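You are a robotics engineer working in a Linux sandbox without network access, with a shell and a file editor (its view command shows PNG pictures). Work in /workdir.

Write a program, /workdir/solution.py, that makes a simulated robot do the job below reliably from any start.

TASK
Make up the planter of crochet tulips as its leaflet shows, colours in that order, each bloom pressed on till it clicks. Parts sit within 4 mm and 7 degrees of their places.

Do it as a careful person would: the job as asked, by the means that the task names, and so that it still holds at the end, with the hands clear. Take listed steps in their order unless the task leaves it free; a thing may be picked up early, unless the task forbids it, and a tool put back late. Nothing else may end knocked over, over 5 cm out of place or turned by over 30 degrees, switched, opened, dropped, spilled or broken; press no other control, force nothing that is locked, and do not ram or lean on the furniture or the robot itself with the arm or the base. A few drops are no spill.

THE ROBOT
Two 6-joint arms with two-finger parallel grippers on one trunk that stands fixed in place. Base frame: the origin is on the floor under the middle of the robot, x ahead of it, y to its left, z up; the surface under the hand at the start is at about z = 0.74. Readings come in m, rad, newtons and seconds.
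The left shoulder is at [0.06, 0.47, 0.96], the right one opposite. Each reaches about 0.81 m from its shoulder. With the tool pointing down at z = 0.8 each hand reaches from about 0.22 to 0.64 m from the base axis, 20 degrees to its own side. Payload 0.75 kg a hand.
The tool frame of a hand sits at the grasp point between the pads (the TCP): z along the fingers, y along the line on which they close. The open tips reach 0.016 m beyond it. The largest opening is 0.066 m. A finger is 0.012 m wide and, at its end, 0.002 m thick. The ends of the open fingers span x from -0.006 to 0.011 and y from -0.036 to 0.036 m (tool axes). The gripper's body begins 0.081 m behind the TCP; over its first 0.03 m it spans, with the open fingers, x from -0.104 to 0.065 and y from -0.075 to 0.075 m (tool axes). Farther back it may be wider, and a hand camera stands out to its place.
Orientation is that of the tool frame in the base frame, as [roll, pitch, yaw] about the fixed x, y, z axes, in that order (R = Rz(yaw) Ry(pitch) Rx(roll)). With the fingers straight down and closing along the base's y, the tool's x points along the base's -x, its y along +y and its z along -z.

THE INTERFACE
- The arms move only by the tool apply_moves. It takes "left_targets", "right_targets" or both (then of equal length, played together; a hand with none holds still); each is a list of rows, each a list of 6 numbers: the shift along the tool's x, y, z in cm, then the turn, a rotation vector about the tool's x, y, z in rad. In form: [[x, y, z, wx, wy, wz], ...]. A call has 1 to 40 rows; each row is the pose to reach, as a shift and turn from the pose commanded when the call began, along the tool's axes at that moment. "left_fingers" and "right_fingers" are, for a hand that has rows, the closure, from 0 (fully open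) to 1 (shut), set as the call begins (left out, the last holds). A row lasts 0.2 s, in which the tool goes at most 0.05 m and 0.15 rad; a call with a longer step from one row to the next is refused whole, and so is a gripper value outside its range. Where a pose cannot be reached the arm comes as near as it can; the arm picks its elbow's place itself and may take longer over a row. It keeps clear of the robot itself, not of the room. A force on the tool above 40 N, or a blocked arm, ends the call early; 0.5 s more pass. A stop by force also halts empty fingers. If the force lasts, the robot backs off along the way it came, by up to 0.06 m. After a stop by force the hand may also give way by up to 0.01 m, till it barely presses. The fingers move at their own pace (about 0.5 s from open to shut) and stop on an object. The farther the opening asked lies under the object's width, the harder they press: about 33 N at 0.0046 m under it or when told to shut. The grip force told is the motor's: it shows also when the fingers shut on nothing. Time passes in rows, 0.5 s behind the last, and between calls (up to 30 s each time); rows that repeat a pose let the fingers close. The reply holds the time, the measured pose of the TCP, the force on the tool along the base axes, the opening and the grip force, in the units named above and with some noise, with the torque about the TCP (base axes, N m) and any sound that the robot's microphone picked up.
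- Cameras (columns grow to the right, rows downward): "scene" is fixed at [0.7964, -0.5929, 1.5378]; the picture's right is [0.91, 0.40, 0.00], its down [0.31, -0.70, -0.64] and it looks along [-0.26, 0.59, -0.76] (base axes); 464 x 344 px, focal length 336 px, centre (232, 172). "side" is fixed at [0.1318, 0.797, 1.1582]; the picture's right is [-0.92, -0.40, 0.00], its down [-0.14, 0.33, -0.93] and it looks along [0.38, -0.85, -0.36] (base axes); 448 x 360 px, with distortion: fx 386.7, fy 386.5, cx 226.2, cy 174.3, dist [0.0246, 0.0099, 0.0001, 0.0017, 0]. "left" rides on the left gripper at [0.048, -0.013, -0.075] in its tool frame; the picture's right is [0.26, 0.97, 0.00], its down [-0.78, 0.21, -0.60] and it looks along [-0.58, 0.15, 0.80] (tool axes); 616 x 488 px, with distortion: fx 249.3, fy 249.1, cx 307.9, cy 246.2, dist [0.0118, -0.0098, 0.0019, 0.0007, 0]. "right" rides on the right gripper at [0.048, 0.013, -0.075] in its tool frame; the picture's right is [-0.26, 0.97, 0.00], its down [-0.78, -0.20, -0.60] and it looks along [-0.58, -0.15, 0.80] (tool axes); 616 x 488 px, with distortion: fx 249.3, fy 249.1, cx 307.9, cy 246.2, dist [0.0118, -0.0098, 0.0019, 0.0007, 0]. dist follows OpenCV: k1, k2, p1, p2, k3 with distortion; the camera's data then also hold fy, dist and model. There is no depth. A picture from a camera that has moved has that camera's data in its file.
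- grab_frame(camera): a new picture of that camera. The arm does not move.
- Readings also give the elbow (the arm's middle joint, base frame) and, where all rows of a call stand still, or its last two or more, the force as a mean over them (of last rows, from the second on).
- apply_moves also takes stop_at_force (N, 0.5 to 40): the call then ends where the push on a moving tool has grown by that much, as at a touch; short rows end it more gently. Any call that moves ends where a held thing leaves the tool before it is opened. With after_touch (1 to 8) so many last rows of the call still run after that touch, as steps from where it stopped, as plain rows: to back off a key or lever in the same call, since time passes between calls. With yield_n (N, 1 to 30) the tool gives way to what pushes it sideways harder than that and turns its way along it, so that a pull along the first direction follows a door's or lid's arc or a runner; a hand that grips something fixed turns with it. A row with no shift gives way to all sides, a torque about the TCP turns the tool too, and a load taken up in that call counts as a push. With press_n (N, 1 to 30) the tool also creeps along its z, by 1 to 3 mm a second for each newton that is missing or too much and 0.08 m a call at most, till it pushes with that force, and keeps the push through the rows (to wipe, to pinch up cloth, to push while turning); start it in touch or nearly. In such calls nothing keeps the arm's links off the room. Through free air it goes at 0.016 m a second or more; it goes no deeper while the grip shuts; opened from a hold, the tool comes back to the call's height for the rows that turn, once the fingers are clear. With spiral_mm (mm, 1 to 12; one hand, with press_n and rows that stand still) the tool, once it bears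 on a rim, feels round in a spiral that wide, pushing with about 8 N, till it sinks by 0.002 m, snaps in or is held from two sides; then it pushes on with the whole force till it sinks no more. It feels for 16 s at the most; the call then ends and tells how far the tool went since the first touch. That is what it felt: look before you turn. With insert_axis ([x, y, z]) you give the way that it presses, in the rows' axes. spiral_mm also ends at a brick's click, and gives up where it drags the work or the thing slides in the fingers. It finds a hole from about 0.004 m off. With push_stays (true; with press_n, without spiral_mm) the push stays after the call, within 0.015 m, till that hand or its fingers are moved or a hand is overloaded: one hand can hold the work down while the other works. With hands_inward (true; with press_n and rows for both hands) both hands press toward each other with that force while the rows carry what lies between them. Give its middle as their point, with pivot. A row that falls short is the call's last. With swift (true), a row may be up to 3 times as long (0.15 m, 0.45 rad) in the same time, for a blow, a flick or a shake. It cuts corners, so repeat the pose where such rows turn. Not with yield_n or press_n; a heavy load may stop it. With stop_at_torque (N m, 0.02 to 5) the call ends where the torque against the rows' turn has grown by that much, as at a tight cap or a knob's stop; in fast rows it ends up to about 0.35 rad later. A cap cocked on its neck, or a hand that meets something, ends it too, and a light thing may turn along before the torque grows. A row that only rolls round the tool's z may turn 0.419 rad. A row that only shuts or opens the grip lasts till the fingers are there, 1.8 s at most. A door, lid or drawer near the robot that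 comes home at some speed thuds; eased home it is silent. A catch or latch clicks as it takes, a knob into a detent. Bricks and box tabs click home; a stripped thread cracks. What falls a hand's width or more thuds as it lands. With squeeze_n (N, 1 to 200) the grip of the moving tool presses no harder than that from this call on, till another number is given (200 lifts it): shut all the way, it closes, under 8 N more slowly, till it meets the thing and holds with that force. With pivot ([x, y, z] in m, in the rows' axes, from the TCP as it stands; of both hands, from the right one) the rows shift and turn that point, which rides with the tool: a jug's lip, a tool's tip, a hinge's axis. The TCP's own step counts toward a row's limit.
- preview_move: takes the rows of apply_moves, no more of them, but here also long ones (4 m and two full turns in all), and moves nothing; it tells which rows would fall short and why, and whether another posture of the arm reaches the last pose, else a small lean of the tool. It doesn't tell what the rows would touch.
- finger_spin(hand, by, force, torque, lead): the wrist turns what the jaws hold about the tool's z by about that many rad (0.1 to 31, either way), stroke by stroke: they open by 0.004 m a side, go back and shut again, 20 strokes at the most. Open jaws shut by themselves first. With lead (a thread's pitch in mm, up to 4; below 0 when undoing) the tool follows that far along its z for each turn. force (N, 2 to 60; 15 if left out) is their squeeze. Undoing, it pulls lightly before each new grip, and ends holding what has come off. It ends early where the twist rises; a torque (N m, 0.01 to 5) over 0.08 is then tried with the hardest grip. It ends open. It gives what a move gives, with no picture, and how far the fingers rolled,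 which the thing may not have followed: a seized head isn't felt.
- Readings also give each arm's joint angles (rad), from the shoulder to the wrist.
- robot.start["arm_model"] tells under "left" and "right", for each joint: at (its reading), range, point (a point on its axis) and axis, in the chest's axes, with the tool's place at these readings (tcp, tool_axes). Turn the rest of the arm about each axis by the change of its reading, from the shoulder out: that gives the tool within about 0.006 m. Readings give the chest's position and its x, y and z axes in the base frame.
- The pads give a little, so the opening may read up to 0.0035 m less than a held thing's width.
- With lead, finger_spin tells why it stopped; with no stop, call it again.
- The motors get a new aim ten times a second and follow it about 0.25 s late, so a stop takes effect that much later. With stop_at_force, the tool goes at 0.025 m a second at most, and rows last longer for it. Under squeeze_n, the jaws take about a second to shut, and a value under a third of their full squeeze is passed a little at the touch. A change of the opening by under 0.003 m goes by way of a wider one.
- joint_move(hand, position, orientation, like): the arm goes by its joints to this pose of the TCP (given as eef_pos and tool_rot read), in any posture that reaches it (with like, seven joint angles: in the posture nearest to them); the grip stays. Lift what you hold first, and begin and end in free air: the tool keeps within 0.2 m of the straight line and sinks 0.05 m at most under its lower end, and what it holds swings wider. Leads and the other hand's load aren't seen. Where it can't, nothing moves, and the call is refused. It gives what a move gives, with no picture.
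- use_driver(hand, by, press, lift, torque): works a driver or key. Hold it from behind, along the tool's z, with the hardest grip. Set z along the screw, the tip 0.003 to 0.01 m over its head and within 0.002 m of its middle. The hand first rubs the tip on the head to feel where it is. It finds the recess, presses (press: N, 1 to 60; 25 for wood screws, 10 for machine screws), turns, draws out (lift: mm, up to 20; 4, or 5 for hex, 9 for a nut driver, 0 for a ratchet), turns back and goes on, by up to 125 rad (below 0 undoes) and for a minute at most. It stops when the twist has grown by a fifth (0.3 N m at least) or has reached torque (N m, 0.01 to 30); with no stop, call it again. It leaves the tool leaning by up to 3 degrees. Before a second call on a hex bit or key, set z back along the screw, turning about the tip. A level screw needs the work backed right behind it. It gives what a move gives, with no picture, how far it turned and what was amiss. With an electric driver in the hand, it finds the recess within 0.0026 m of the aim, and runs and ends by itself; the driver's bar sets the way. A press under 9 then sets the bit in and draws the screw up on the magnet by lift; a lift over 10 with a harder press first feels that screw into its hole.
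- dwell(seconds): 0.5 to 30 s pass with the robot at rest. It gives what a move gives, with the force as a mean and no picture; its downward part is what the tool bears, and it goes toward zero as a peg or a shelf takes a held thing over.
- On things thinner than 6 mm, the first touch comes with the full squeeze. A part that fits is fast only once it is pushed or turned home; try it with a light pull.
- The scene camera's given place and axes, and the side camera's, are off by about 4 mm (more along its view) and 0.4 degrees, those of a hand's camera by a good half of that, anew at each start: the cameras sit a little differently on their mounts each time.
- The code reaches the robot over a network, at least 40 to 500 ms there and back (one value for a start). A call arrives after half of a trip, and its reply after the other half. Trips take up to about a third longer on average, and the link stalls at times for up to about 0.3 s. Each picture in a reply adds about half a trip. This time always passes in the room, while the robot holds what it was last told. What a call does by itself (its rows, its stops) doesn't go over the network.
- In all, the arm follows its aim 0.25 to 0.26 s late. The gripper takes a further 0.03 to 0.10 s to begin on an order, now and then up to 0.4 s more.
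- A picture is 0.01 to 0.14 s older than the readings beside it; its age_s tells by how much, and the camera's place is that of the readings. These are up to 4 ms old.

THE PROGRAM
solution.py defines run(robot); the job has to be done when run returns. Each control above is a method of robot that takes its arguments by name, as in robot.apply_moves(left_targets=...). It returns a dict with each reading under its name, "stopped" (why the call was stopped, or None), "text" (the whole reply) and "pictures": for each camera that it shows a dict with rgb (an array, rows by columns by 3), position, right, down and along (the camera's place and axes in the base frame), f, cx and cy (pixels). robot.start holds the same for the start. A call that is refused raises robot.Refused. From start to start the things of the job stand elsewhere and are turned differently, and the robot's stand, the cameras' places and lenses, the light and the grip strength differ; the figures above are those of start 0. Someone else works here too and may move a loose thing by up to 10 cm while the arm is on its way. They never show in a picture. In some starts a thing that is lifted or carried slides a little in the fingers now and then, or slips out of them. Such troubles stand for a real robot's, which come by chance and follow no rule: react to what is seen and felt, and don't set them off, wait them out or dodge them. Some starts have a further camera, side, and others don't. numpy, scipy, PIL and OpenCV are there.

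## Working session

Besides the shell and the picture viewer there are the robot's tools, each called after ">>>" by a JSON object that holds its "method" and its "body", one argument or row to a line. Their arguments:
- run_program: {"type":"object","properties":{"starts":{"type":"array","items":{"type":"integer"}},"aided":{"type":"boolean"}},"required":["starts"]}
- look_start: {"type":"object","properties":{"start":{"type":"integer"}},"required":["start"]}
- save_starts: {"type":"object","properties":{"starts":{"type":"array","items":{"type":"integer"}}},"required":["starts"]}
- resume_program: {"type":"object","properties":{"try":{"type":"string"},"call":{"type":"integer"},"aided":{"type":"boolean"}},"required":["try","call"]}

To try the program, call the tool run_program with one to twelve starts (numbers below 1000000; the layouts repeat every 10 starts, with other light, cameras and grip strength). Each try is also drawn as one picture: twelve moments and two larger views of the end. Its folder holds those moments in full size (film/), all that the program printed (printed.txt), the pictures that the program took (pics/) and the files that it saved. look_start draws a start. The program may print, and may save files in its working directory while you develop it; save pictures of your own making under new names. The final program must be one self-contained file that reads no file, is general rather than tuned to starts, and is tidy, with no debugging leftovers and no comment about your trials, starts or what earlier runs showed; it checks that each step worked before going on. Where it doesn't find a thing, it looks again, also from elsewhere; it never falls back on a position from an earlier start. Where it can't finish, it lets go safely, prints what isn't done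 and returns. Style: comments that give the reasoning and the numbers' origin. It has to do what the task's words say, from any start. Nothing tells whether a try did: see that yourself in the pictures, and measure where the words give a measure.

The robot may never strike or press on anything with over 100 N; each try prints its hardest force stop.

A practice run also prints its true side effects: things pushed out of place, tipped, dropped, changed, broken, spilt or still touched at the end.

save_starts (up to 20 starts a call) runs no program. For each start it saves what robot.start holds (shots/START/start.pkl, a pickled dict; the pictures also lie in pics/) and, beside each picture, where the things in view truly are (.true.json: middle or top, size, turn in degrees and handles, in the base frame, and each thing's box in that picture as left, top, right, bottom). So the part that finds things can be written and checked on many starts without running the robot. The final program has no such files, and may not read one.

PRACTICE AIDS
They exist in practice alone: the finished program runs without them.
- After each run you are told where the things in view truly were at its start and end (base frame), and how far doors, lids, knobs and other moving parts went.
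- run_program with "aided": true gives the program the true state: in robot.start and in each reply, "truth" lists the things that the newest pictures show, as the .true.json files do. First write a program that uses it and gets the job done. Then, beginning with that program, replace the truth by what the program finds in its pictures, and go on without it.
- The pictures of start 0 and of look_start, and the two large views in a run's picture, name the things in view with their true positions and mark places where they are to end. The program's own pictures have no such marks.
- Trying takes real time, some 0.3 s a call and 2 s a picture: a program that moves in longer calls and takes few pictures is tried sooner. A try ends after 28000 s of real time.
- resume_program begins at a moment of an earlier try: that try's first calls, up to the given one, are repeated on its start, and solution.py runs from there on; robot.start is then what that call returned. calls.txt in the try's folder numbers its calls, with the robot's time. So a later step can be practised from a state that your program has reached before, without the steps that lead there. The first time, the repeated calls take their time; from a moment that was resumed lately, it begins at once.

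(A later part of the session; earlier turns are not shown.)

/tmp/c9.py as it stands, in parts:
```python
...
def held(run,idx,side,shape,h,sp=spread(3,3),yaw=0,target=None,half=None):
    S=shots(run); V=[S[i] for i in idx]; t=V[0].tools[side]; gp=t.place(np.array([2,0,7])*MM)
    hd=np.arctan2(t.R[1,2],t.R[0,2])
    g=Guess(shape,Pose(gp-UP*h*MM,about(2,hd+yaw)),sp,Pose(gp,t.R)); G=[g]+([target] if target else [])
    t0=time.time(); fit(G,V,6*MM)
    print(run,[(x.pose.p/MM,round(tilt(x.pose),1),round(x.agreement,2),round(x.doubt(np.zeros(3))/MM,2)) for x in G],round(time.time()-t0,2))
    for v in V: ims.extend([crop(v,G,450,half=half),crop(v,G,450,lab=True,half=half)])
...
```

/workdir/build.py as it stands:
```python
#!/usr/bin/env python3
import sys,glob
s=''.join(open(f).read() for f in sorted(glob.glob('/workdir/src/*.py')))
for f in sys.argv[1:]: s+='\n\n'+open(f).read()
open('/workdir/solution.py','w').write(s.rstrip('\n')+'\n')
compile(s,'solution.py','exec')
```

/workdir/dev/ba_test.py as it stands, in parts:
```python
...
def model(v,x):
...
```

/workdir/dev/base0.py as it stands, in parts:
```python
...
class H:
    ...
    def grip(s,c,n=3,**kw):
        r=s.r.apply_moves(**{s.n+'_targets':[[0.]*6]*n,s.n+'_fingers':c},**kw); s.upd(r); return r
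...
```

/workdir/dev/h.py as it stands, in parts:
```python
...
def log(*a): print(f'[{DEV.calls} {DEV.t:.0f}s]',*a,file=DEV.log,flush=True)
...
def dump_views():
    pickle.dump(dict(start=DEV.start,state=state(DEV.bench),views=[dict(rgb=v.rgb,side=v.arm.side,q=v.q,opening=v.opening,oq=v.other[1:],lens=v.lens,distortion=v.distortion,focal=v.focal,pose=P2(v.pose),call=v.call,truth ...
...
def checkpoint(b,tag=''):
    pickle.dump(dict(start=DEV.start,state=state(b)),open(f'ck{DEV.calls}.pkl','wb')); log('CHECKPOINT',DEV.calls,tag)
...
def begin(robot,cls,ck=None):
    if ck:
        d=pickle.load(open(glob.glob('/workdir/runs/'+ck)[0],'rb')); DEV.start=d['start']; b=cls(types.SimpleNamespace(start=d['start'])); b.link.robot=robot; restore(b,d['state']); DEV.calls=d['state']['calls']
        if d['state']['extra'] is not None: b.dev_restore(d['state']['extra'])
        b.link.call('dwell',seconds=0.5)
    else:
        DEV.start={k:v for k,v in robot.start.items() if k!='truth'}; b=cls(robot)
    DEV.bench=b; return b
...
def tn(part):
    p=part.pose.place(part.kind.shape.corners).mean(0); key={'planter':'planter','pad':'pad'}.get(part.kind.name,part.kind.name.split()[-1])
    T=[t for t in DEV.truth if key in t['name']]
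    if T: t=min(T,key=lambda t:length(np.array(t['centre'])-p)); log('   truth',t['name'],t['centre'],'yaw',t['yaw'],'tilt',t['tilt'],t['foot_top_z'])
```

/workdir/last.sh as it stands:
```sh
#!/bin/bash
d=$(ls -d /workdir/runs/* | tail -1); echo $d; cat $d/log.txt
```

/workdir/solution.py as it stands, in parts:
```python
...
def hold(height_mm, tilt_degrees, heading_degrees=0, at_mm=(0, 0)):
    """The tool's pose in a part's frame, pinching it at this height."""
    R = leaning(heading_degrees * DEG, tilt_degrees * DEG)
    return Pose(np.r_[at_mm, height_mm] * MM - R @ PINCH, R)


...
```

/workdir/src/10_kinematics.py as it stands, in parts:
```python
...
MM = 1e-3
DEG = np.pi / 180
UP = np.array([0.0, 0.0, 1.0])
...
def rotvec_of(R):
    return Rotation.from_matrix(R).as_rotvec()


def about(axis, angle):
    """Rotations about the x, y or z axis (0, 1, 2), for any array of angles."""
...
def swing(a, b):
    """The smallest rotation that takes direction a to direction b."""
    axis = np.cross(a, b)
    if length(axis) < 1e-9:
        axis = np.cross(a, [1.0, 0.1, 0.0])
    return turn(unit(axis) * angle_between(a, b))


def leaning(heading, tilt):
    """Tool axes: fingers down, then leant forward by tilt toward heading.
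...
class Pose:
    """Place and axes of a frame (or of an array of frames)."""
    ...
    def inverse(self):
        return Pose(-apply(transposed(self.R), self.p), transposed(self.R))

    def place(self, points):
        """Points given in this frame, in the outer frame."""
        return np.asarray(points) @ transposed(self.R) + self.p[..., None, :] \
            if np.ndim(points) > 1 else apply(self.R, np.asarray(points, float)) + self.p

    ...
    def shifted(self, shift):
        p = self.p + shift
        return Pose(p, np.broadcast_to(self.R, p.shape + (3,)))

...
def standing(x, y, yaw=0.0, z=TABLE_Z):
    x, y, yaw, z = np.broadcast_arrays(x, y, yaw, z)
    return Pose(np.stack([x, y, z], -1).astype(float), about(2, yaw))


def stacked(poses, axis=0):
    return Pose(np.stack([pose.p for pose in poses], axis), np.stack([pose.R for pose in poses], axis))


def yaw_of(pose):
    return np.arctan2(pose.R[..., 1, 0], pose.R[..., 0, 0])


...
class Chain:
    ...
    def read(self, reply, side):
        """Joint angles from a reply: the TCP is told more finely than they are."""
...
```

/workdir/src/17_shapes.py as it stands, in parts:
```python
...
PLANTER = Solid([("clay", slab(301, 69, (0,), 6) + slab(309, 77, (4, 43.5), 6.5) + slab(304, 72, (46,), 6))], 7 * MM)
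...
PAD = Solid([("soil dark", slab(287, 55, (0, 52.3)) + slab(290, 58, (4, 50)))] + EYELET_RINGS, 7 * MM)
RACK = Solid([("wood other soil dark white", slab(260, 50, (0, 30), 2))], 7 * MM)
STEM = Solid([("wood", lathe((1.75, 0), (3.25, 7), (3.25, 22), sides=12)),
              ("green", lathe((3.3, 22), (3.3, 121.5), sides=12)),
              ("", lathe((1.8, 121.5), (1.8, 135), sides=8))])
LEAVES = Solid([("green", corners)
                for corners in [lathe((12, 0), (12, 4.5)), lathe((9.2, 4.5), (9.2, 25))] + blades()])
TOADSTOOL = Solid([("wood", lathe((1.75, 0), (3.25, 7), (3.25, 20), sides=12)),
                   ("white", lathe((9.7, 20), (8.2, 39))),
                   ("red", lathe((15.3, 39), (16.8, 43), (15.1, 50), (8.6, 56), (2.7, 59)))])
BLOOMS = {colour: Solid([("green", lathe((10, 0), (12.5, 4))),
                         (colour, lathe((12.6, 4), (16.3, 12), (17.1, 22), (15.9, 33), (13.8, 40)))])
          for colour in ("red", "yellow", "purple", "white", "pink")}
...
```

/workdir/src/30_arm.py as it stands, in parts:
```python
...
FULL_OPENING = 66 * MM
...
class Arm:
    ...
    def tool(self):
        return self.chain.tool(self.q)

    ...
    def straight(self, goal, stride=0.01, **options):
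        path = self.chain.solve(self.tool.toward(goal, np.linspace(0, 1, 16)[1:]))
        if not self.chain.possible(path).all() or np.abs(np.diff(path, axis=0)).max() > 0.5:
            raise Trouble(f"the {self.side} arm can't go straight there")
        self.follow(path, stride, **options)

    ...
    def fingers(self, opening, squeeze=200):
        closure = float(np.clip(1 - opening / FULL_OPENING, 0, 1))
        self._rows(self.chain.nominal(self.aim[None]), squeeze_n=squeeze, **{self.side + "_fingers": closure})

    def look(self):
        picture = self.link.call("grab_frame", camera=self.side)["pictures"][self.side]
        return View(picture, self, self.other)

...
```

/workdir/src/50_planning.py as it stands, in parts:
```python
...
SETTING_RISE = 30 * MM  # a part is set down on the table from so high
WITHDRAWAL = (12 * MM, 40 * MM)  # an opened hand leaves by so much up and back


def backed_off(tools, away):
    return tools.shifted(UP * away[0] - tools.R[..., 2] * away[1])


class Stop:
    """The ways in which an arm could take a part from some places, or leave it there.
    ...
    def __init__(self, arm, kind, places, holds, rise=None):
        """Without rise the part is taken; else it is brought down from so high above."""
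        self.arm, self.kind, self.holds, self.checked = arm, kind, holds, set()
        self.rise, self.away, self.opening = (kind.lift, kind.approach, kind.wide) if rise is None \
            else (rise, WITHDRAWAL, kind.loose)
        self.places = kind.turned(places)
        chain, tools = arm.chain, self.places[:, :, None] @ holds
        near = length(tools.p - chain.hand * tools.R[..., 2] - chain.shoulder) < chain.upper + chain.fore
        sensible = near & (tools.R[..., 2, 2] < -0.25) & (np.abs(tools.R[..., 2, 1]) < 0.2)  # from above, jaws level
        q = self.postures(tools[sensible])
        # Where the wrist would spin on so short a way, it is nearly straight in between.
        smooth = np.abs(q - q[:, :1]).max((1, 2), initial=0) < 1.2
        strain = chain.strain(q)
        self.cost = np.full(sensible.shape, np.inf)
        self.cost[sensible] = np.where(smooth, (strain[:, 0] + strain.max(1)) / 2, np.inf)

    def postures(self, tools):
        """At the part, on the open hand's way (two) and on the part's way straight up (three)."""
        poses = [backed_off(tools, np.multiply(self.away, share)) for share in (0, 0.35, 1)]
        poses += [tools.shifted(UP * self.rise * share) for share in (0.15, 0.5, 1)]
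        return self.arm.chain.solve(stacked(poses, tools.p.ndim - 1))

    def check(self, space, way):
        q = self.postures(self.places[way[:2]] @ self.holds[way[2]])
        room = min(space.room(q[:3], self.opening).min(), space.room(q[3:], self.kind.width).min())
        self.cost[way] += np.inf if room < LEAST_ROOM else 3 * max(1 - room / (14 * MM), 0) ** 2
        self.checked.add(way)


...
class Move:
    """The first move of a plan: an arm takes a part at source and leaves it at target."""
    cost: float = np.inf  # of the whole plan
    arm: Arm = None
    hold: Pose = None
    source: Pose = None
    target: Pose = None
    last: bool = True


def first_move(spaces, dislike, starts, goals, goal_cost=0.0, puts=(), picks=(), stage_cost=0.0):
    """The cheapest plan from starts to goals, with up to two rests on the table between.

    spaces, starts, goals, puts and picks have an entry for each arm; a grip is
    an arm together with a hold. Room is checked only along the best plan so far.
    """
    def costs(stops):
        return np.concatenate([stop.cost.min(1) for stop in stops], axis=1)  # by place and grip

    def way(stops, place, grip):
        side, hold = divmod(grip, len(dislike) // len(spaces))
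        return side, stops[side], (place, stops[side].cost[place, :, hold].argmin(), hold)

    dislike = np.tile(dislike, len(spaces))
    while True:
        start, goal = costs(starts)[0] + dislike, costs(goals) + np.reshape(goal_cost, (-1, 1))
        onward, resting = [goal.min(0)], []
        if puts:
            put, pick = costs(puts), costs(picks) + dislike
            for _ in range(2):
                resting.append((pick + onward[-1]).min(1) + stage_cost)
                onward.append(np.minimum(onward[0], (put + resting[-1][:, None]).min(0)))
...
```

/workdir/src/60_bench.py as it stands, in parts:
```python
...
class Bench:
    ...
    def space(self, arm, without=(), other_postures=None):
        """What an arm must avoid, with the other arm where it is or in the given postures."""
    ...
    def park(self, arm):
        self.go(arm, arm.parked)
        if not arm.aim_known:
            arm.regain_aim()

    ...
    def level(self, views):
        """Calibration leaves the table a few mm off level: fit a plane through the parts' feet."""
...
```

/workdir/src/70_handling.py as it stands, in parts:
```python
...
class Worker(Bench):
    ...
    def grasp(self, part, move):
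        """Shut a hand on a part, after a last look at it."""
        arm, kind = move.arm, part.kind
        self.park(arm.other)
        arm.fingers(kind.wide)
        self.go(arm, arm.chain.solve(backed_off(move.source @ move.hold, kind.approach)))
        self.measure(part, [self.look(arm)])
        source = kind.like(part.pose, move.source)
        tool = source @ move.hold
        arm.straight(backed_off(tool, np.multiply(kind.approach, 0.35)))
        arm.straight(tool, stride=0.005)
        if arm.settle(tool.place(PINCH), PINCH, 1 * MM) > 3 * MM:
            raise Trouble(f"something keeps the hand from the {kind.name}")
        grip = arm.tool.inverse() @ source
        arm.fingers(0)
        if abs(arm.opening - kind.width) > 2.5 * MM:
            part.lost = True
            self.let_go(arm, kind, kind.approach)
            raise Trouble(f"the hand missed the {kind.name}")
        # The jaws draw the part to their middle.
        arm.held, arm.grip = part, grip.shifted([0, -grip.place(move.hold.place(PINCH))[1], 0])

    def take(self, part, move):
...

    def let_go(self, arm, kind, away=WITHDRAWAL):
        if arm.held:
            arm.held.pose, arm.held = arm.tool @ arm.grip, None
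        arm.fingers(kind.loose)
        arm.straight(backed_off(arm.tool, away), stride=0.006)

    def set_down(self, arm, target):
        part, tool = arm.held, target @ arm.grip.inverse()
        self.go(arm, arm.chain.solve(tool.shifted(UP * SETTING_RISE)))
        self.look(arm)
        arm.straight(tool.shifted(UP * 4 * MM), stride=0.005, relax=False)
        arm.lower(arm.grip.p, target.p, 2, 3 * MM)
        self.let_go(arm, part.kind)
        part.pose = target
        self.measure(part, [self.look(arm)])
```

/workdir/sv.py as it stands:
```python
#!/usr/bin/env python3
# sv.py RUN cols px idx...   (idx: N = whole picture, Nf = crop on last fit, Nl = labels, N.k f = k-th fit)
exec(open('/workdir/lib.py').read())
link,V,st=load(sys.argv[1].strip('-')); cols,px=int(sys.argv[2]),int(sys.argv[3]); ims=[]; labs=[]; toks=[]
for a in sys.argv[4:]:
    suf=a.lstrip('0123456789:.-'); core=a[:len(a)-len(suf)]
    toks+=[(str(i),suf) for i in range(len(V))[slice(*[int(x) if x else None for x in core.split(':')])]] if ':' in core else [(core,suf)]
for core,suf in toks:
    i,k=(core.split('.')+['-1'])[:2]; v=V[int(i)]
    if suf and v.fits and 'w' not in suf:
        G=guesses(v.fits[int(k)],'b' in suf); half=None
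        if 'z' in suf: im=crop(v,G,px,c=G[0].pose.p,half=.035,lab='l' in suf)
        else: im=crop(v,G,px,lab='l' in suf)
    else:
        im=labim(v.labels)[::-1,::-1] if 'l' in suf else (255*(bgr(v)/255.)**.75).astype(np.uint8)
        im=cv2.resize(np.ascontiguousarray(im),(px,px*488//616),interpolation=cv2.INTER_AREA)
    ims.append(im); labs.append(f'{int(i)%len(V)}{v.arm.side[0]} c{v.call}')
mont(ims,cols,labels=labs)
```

View /workdir/v/m.png

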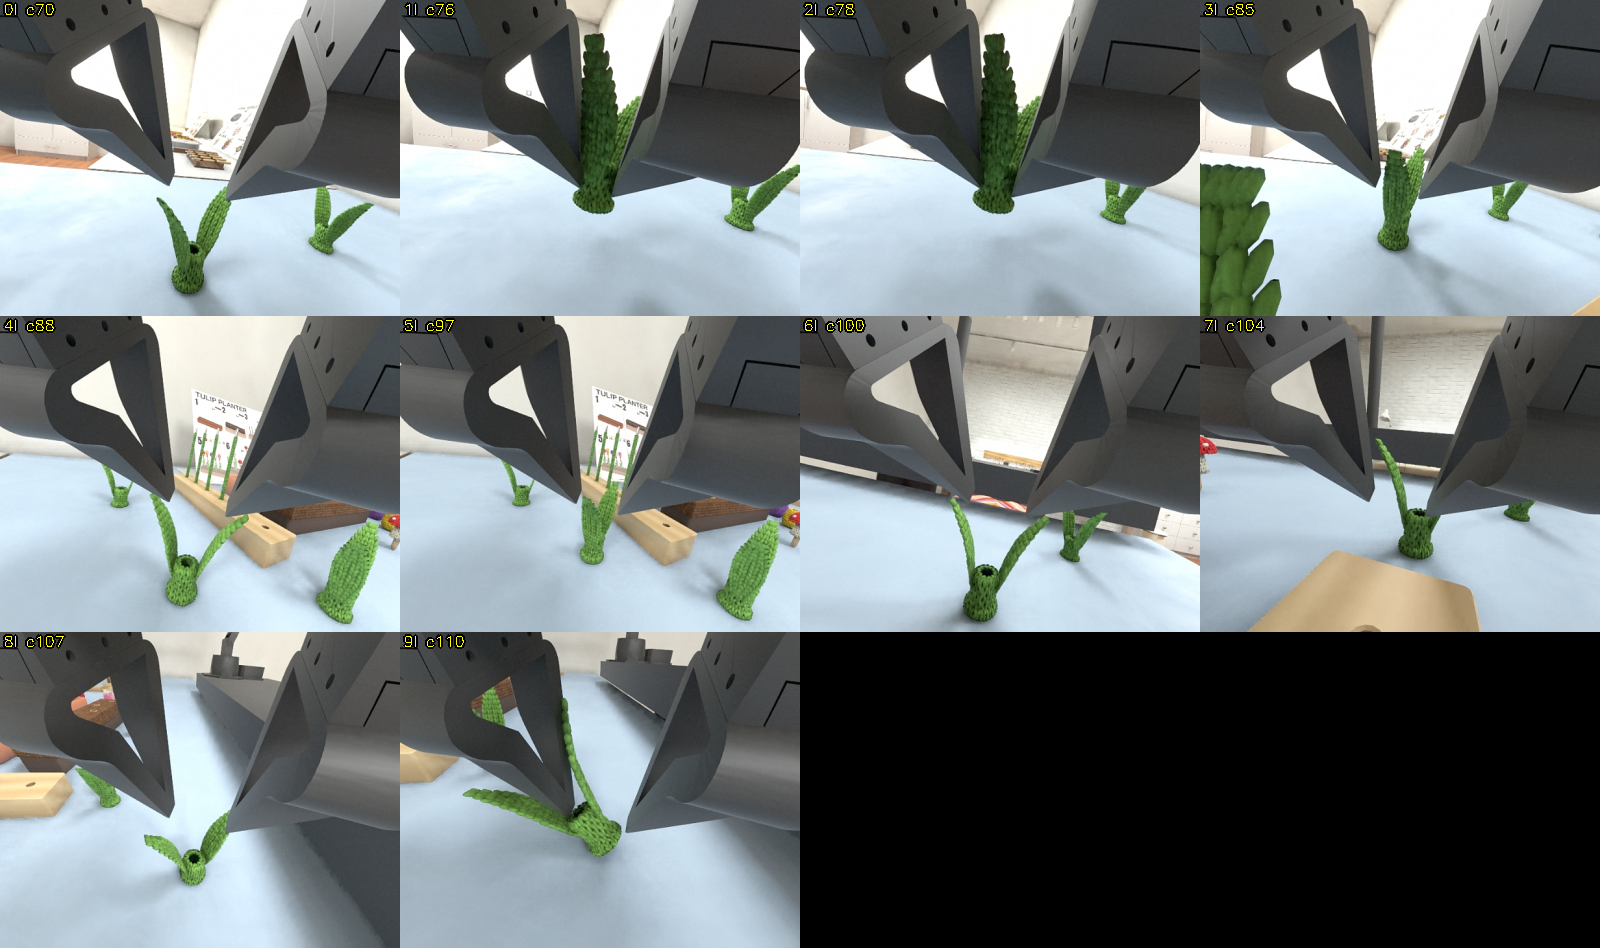

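```bash
cd /workdir; cat > src/42_kinds.py <<'EOF'


# ----------------------------------------------------------------------------
# The kinds of parts: how they may lie, be held and be fitted
# ----------------------------------------------------------------------------

PINCH = np.array([2, 0, 7]) * MM  # the middle of the fingers' pads, in the tool frame
UPRIGHT = standing(0, 0, z=0)


@dataclass
class Hold:
    tool: Pose  # in the part's frame
    width: float  # what the opening reads
    dislike: float = 0.0
    fits: bool = True  # false if it serves only to move the part about on the table

    def opening(self, spare):
        return min(self.width + spare, FULL_OPENING)


def pinch(point_mm, width_mm, tilt, heading=0, bank=0, **options):
    """The hold at a point of a part, with the tool leaning so (degrees) and banked about the part's x."""
    R = about(0, bank * DEG) @ leaning(heading * DEG, tilt * DEG)
    return Hold(Pose(np.multiply(point_mm, MM) - R @ PINCH, R), width_mm * MM, **options)


def resting(shape, down, middle_mm):
    """The pose in which a shape lies on the face that is met going down from its centre of mass."""
    faces = ConvexHull(shape.corners).equations
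    closing = np.maximum(faces[:, :3] @ down, 1e-9)
    face = faces[np.argmin(-(faces @ [0, 0, middle_mm * MM, 1]) / closing)]
    return Pose(-face[3] * UP, swing(face[:3], -UP))


@dataclass(eq=False)
class Kind:
    name: str
    shape: Solid
    turns: int  # in how many turns about its z it looks the same (24 stands for round)
    rests: list  # its poses on the table, the usual one first
    holds: list = ()
    seat: float = 0.0  # height of its foot over the origin of what takes it
    depth: float = 0.0  # how far it slides from the first touch to the seat
    force: float = 0.0  # the push (N) that seats it
    lift: float = 30 * MM  # how far it is lifted straight up when it is picked
    approach: tuple = (50 * MM, 10 * MM)  # the open hand comes from so far above and behind

    @property
    def round(self):
        return self.turns > 2

    def turned(self, pose):
        """All poses in which the part looks as it does in pose; for a lying one, the first has y level."""
        up = pose.R[..., 2, :]
        first = np.arctan2(up[..., 1], up[..., 0]) * self.round * (np.abs(up[..., 2]) < 0.9)
        angles = first[..., None] + 2 * np.pi * np.arange(self.turns) / self.turns
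        return Pose(pose.p[..., None, :], pose.R[..., None, :, :]) @ standing(0, 0, angles, 0)

    def like(self, pose, model):
        """The pose that looks like pose and is nearest to model."""
        if self.round:
            return Pose(pose.p, swing(model.R[:, 2], pose.R[:, 2]) @ model.R)
        poses = self.turned(pose)
        return poses[np.argmax(poses.R[:, :, 0] @ model.R[:, 0])]


# Seats and depths: the planter's floor is 8 mm thick and its rim 46 mm high; the
# pad's holes are 36.5 mm deep; a stem is 135 mm long, the last 12 mm being its pin.
# The pad is pinched by its top 13 mm, which stay above the rim. The fingers must
# lean by 40 degrees or more to keep the hand off a stem that rises above them.
PLANTER_KIND = Kind("planter", PLANTER, 2, [UPRIGHT],
                    [pinch((along, wall, 38), 7.8, tilt) for along in range(-120, 121, 20)
                     for wall in (-34.6, 34.6) for tilt in (15, 32, 44, 52)], lift=0)
RACK_KIND = Kind("rack", RACK, 2, [UPRIGHT])
PAD_KIND = Kind("pad", PAD, 2, [UPRIGHT],
                [pinch((along, 0, height), 57.8, tilt, dislike=(along / 60) ** 2) for along in range(20, -81, -20)
                 for height, tilt in ((49.5, 10), (50.5, 25), (51, 36), (51, 45))], 8 * MM, 38 * MM, 6)
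STEM_KIND = Kind("stem", STEM, 24, [UPRIGHT.shifted(6 * MM * UP)],
                 [pinch((0, 0, height), 5.6, tilt, dislike=(height - 54) / 50)
                  for height in (54, 70) for tilt in (38, 46, 54, 62)],
                 -36.5 * MM, 36.5 * MM, 5, 45 * MM, (10 * MM, 45 * MM))
# A leaf pair's sleeve can be pinched only with the blades between the jaws. One that
# faces the wrong way for that is first moved by a blade, which slopes by 22 degrees.
LEAVES_KIND = Kind("leaf pair", LEAVES, 2, [UPRIGHT],
                   [pinch((0, 0, 17), 17.5, tilt, 90) for tilt in (10, 25, 38, 43, 48, 53)]
                   + [pinch((0, 17.5, 46), 2.5, tilt, heading, -22, dislike=1, fits=False)
                      for tilt in (45, 55, 65) for heading in (0, 180)],
                   36.5 * MM, 98.5 * MM, 4, approach=(50 * MM, 25 * MM))
TOADSTOOL_KIND = Kind("toadstool", TOADSTOOL, 24, [UPRIGHT],
                      [pinch((0, 0, 44), 32.5, tilt, dislike=abs(tilt - 45) / 100) for tilt in (10, 25, 35, 45, 55, 65)],
                      -20 * MM, 20 * MM, 5)
BLOOM_KINDS = {colour: Kind(colour + " bloom", shape, 24, [UPRIGHT],
                            [pinch((0, 0, 24), 33, tilt, dislike=abs(tilt - 35) / 100) for tilt in (10, 25, 35, 45, 52, 58)],
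                            123 * MM, 12 * MM, 14) for colour, shape in BLOOMS.items()}


@dataclass(eq=False)
class Part:
    kind: Kind
    pose: Pose = None  # where it was last seen
    lost: bool = True
    fitted: bool = False

    @property
    def skin(self):
        return self.pose.place(self.kind.shape.skin)
EOF
python3 - <<'EOF'
p='/workdir/src/50_planning.py'; s=open(p).read()
s=s.replace('''def backed_off(tools, away):
    return tools.shifted(UP * away[0] - tools.R[..., 2] * away[1])
''','''def backed_off(tools, away):
    """Tool poses shifted up and back by away, but not toward either jaw."""
    across = tools.R[..., 1]
    return tools.shifted((UP - across * across[..., 2:]) * away[0] - tools.R[..., 2] * away[1])
''')
s=s.replace('''        self.rise, self.away, self.opening = (kind.lift, kind.approach, kind.wide) if rise is None \\
            else (rise, WITHDRAWAL, kind.loose)
''','''        self.rise, self.away, self.spare = (kind.lift, kind.approach, WIDE) if rise is None else (rise, WITHDRAWAL, LOOSE)
''')
s=s.replace("self.places[:, :, None] @ holds\n","self.places[:, :, None] @ stacked([hold.tool for hold in holds])\n")
s=s.replace("(np.abs(tools.R[..., 2, 1]) < 0.2)  # from above, jaws level","(np.abs(tools.R[..., 2, 1]) < 0.45)  # from above, jaws fairly level")
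s=s.replace('''        q = self.postures(self.places[way[:2]] @ self.holds[way[2]])
        room = min(space.room(q[:3], self.opening).min(), space.room(q[3:], self.kind.width).min())
''','''        hold = self.holds[way[2]]
        q = self.postures(self.places[way[:2]] @ hold.tool)
        room = min(space.room(q[:3], hold.opening(self.spare)).min(), space.room(q[3:], hold.width).min())
''')
s=s.replace("WITHDRAWAL = (12","WIDE, LOOSE = 16 * MM, 8 * MM  # the spare opening with which the hand comes to a part and leaves it\nWITHDRAWAL = (12")
s=s.replace("    hold: Pose = None","    hold: Hold = None")
s=s.replace("def first_move(spaces, dislike, starts,","def first_move(spaces, starts,")
s=s.replace("dislike = np.tile(dislike, len(spaces))","dislike = np.array([hold.dislike for stop in starts for hold in stop.holds])")
open(p,'w').write(s)
p='/workdir/src/70_handling.py'; s=open(p).read()
s=s.replace('''        arm, kind = move.arm, part.kind
        self.park(arm.other)
        arm.fingers(kind.wide)''','''        arm, kind, hold = move.arm, part.kind, move.hold
        self.park(arm.other)
        arm.fingers(hold.opening(WIDE))''')
s=s.replace("move.source @ move.hold,","move.source @ hold.tool,").replace("source @ move.hold\n","source @ hold.tool\n")
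s=s.replace("abs(arm.opening - kind.width)","abs(arm.opening - hold.width)")
s=s.replace('''            self.let_go(arm, kind, kind.approach)
''','''            arm.fingers(hold.opening(WIDE))
            arm.straight(backed_off(arm.tool, kind.approach))
''')
s=s.replace("move.hold.place(PINCH)","hold.tool.place(PINCH)")
s=s.replace('''    def let_go(self, arm, kind, away=WITHDRAWAL):
        if arm.held:
            arm.held.pose, arm.held = arm.tool @ arm.grip, None
        arm.fingers(kind.loose)
        arm.straight(backed_off(arm.tool, away), stride=0.006)
''','''    def let_go(self, arm):
        arm.held.pose, arm.held = arm.tool @ arm.grip, None
        arm.fingers(arm.opening + LOOSE)
        arm.straight(backed_off(arm.tool, WITHDRAWAL), stride=0.006)
''')
s=s.replace("self.let_go(arm, part.kind)","self.let_go(arm)")
open(p,'w').write(s)
EOF
cat > dev/e1.py <<'EOF'
def one(b,arm,part,holds,target):
    sp=[b.space(arm,[part])]
    m=first_move(sp,[Stop(arm,part.kind,part.pose[None],holds)],[Stop(arm,part.kind,target[None],holds,SETTING_RISE)])
    log('PLAN',part.kind.name,m.cost); assert m.arm
    b.take(part,m); log('opening',arm.opening/MM,'grip err',(arm.grip@m.hold.tool).p/MM,rotvec_of((m.hold.tool@arm.grip).R)/DEG); tn(part)
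    b.set_down(arm,m.target); log('down',part.pose.p/MM,yaw_of(part.pose)/DEG); tn(part)
def run(robot):
    b=begin(robot,Worker,'034_start1/ck66.pkl'); L=b.arms[0]
    try:
        leaves=[p for p in b.parts if p.kind is LEAVES_KIND]; H=LEAVES_KIND.holds
        for part,hs,t in ((leaves[2],H[6:],standing(.52,.5,0.5)),(leaves[0],H[6:8],standing(.36,.3,0.)),(leaves[0],H[8:10],standing(.39,.3,0.)),(leaves[0],H[10:],standing(.36,.3,0.))):
            try: one(b,L,part,hs,t)
            except (Trouble,AssertionError) as t:
                log('TROUBLE',t,L.opening/MM); b.look(L); tn(part); part.lost=False
        one(b,L,b.pad,PAD_KIND.holds,standing(.28,.13,90*DEG)); checkpoint(b,'pad away')
        pl=b.planter; goal=standing(.47,.07,90*DEG)
        hs=[Hold(h.tool,h.width,(h.tool.place(PINCH)[0]/.04)**2) for h in PLANTER_KIND.holds]
        m=first_move([b.space(L,[pl])],[Stop(L,pl.kind,pl.pose[None],hs)],[Stop(L,pl.kind,goal[None],hs,0)]); log('PLAN',m.cost,m.hold.tool.place(PINCH),m.source.R,m.target.R)
        b.grasp(pl,m); log('opening',L.opening/MM); tn(pl); b.look(L)
        L.straight(m.target@L.grip.inverse(),stride=0.006,learn=False); tn(pl); b.look(L); log((L.tool@L.grip).p/MM,yaw_of(L.tool@L.grip)/DEG)
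        b.let_go(L); b.look(L); tn(pl)
    finally: dump_views()
EOF
./build.py dev/h.py dev/e1.py
```

```text
(no output)
```

>>> {"method": "resume_program", "body": {
  "try": "034_start1",
  "call": 66,
  "aided": true
}}

```text
start 1: the program ran to its end; ended at 257 s after 75 calls; force stops 0; side effects: none; picture: runs/037_start1/film.png
truly, at the start (base frame, m): clay planter middle [0.601, 0.064, 0.763], turned 85.0 degrees; soil pad middle [0.485, 0.097, 0.766], turned -96.0 degrees; tulip stem middle [0.51, 0.31, 0.814], turned -90.0 degrees; leaf pair middle [0.288, 0.41, 0.776], turned -72.0 degrees; tulip stem middle [0.549, 0.309, 0.814], turned -90.0 degrees; leaf pair middle [0.451, 0.423, 0.776], turned -60.0 degrees; tulip stem middle [0.595, 0.307, 0.814], turned -90.0 degrees; leaf pair middle [0.39, 0.31, 0.776], turned 175.0 degrees; tulip stem middle [0.633, 0.308, 0.814], turned -90.0 degrees; leaf pair middle [0.744, 0.375, 0.776], turned -23.0 degrees; tulip stem middle [0.677, 0.305, 0.814], turned -90.0 degrees; leaf pair middle [0.615, 0.446, 0.776], turned -19.0 degrees; crochet toadstool middle [0.385, 0.078, 0.769], turned 136.0 degrees; tulip bloom middle [0.642, -0.243, 0.76], turned -20.0 degrees; tulip bloom middle [0.406, -0.049, 0.76], turned 102.0 degrees; tulip bloom middle [0.444, -0.116, 0.76], turned -36.0 degrees
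truly, at the end (base frame, m): clay planter middle [0.475, 0.075, 0.763], turned 90.0 degrees; soil pad middle [0.28, 0.126, 0.766], turned -90.0 degrees; tulip stem middle [0.51, 0.31, 0.814], turned -90.0 degrees; leaf pair middle [0.288, 0.41, 0.776], turned -72.0 degrees; tulip stem middle [0.549, 0.309, 0.814], turned -90.0 degrees; leaf pair middle [0.451, 0.423, 0.776], turned -60.0 degrees; tulip stem middle [0.595, 0.307, 0.814], turned -90.0 degrees; leaf pair middle [0.362, 0.297, 0.776], turned 179.0 degrees; tulip stem middle [0.633, 0.308, 0.814], turned -90.0 degrees; leaf pair middle [0.526, 0.497, 0.776], turned 29.0 degrees; tulip stem middle [0.677, 0.305, 0.814], turned -90.0 degrees; leaf pair middle [0.615, 0.446, 0.776], turned -19.0 degrees; crochet toadstool middle [0.385, 0.078, 0.769], turned 136.0 degrees; tulip bloom middle [0.642, -0.243, 0.76], turned -20.0 degrees; tulip bloom middle [0.406, -0.049, 0.76], turned 102.0 degrees; tulip bloom middle [0.444, -0.116, 0.76], turned -36.0 degrees
```

```bash
cd /workdir; ./last.sh; ./sv.py - 6 300 : 
```

```text
/workdir/runs/037_start1
[67 119s] PLAN leaf pair 3.2253366535068366
[70 126s]   fit [0] LEAVES a0.96 s247 d[-0.7  1.3  0.8] r[-0.1  0.  -0.7] q0.7
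[75 134s]   fit [1] LEAVES a0.90 s209 d[-0.4  1.6  0.5] r[ 0.7 -0.2  0.6] q0.6
[75 134s] opening 2.5 grip err [ 0.3  0.3 -1.6] [0.6 0.2 0.6]
[75 134s]    truth leaf pair [0.744, 0.375, 0.805] yaw -22.0 tilt 0 [0.769, 0.841]
[86 162s]   fit [3] LEAVES a0.94 s293 d[4.2 0.3 0.5] r[-0.1 -0.   0. ] q0.7
[86 162s] down [524.2 500.3 740.5] 28.683792628373542
[86 162s]    truth leaf pair [0.526, 0.497, 0.776] yaw 29.0 tilt 0 [0.74, 0.812]
[86 162s] PLAN leaf pair 1.0
[90 176s]   fit [4] LEAVES a0.92 s266 d[-0.8 -0.4  0.7] r[-0.1  0.   0.6] q0.7
[95 184s]   fit [5] LEAVES a0.85 s202 d[ 0.2 -0.3 -0.1] r[-1.5  0.1 -0.4] q0.8
[95 184s] opening 2.7 grip err [0.3 1.2 0.7] [ 1.5  0.1 -0.4]
[95 184s]    truth leaf pair [0.389, 0.312, 0.807] yaw 175.0 tilt 2 [0.77, 0.844]
[104 196s]   fit [7] LEAVES a0.92 s270 d[ 1.  -1.5  0.7] r[-0.   0.  -0.1] q0.7
[104 196s] down [361.  298.5 740.7] 179.86632693848486
[104 196s]    truth leaf pair [0.362, 0.297, 0.776] yaw 179.0 tilt 0 [0.74, 0.812]
[104 196s] PLAN leaf pair inf
[104 196s] TROUBLE  10.6
[105 196s]    truth leaf pair [0.362, 0.297, 0.776] yaw 179.0 tilt 0 [0.74, 0.812]
[105 196s] PLAN leaf pair inf
[105 196s] TROUBLE  10.6
[106 196s]    truth leaf pair [0.362, 0.297, 0.776] yaw 179.0 tilt 0 [0.74, 0.812]
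[106 196s] PLAN pad 0.020188487132319854
[109 206s]   fit [10] PAD a0.89 s366 d[-0.2  2.1  0.7] r[ 0.1 -0.2 -0. ] q0.5
[115 216s]   fit [11] PAD a0.81 s253 d[ 0.4 -0.1 -0.7] r[-0.1 -0.1 -0.1] q0.5
[115 216s] opening 57.3 grip err [0.7 0.3 1. ] [ 0.3 -0.4 -0.1]
[115 216s]    truth soil pad [0.484, 0.097, 0.794] yaw -96.0 tilt 0 [0.767, 0.82]
[124 230s]   fit [13] PAD a0.86 s357 d[ 1.5 -0.3 -0.3] r[ 0.  -0.2  0.3] q0.5
[124 230s] down [281.5 129.7 739.7] -89.68490217368584
[124 230s]    truth soil pad [0.28, 0.126, 0.766] yaw -90.0 tilt 0 [0.74, 0.792]
[124 230s] CHECKPOINT 124 pad away
[124 230s] PLAN 2.092562124236915 [-0. -0.  0.] [[-0.1  1.  -0. ]
 [-1.  -0.1  0. ]
 [ 0.   0.   1. ]] [[-0.  1.  0.]
 [-1. -0.  0.]
 [ 0.  0.  1.]]
[127 234s]   fit [14] PLANTER a0.95 s327 d[ 0.7 -3.6 -0.7] r[-0.2 -0.1 -0.2] q1.9
[135 246s] opening 7.8
[135 246s]    truth clay planter [0.603, 0.063, 0.763] yaw 85.0 tilt 0 [0.74, 0.786]
[137 252s]    truth clay planter [0.475, 0.075, 0.763] yaw 90.0 tilt 0 [0.74, 0.786]
[138 252s] [476.1  74.1 738.8] -89.28781204903439
[141 257s]    truth clay planter [0.475, 0.075, 0.763] yaw 90.0 tilt 0 [0.74, 0.786]
```

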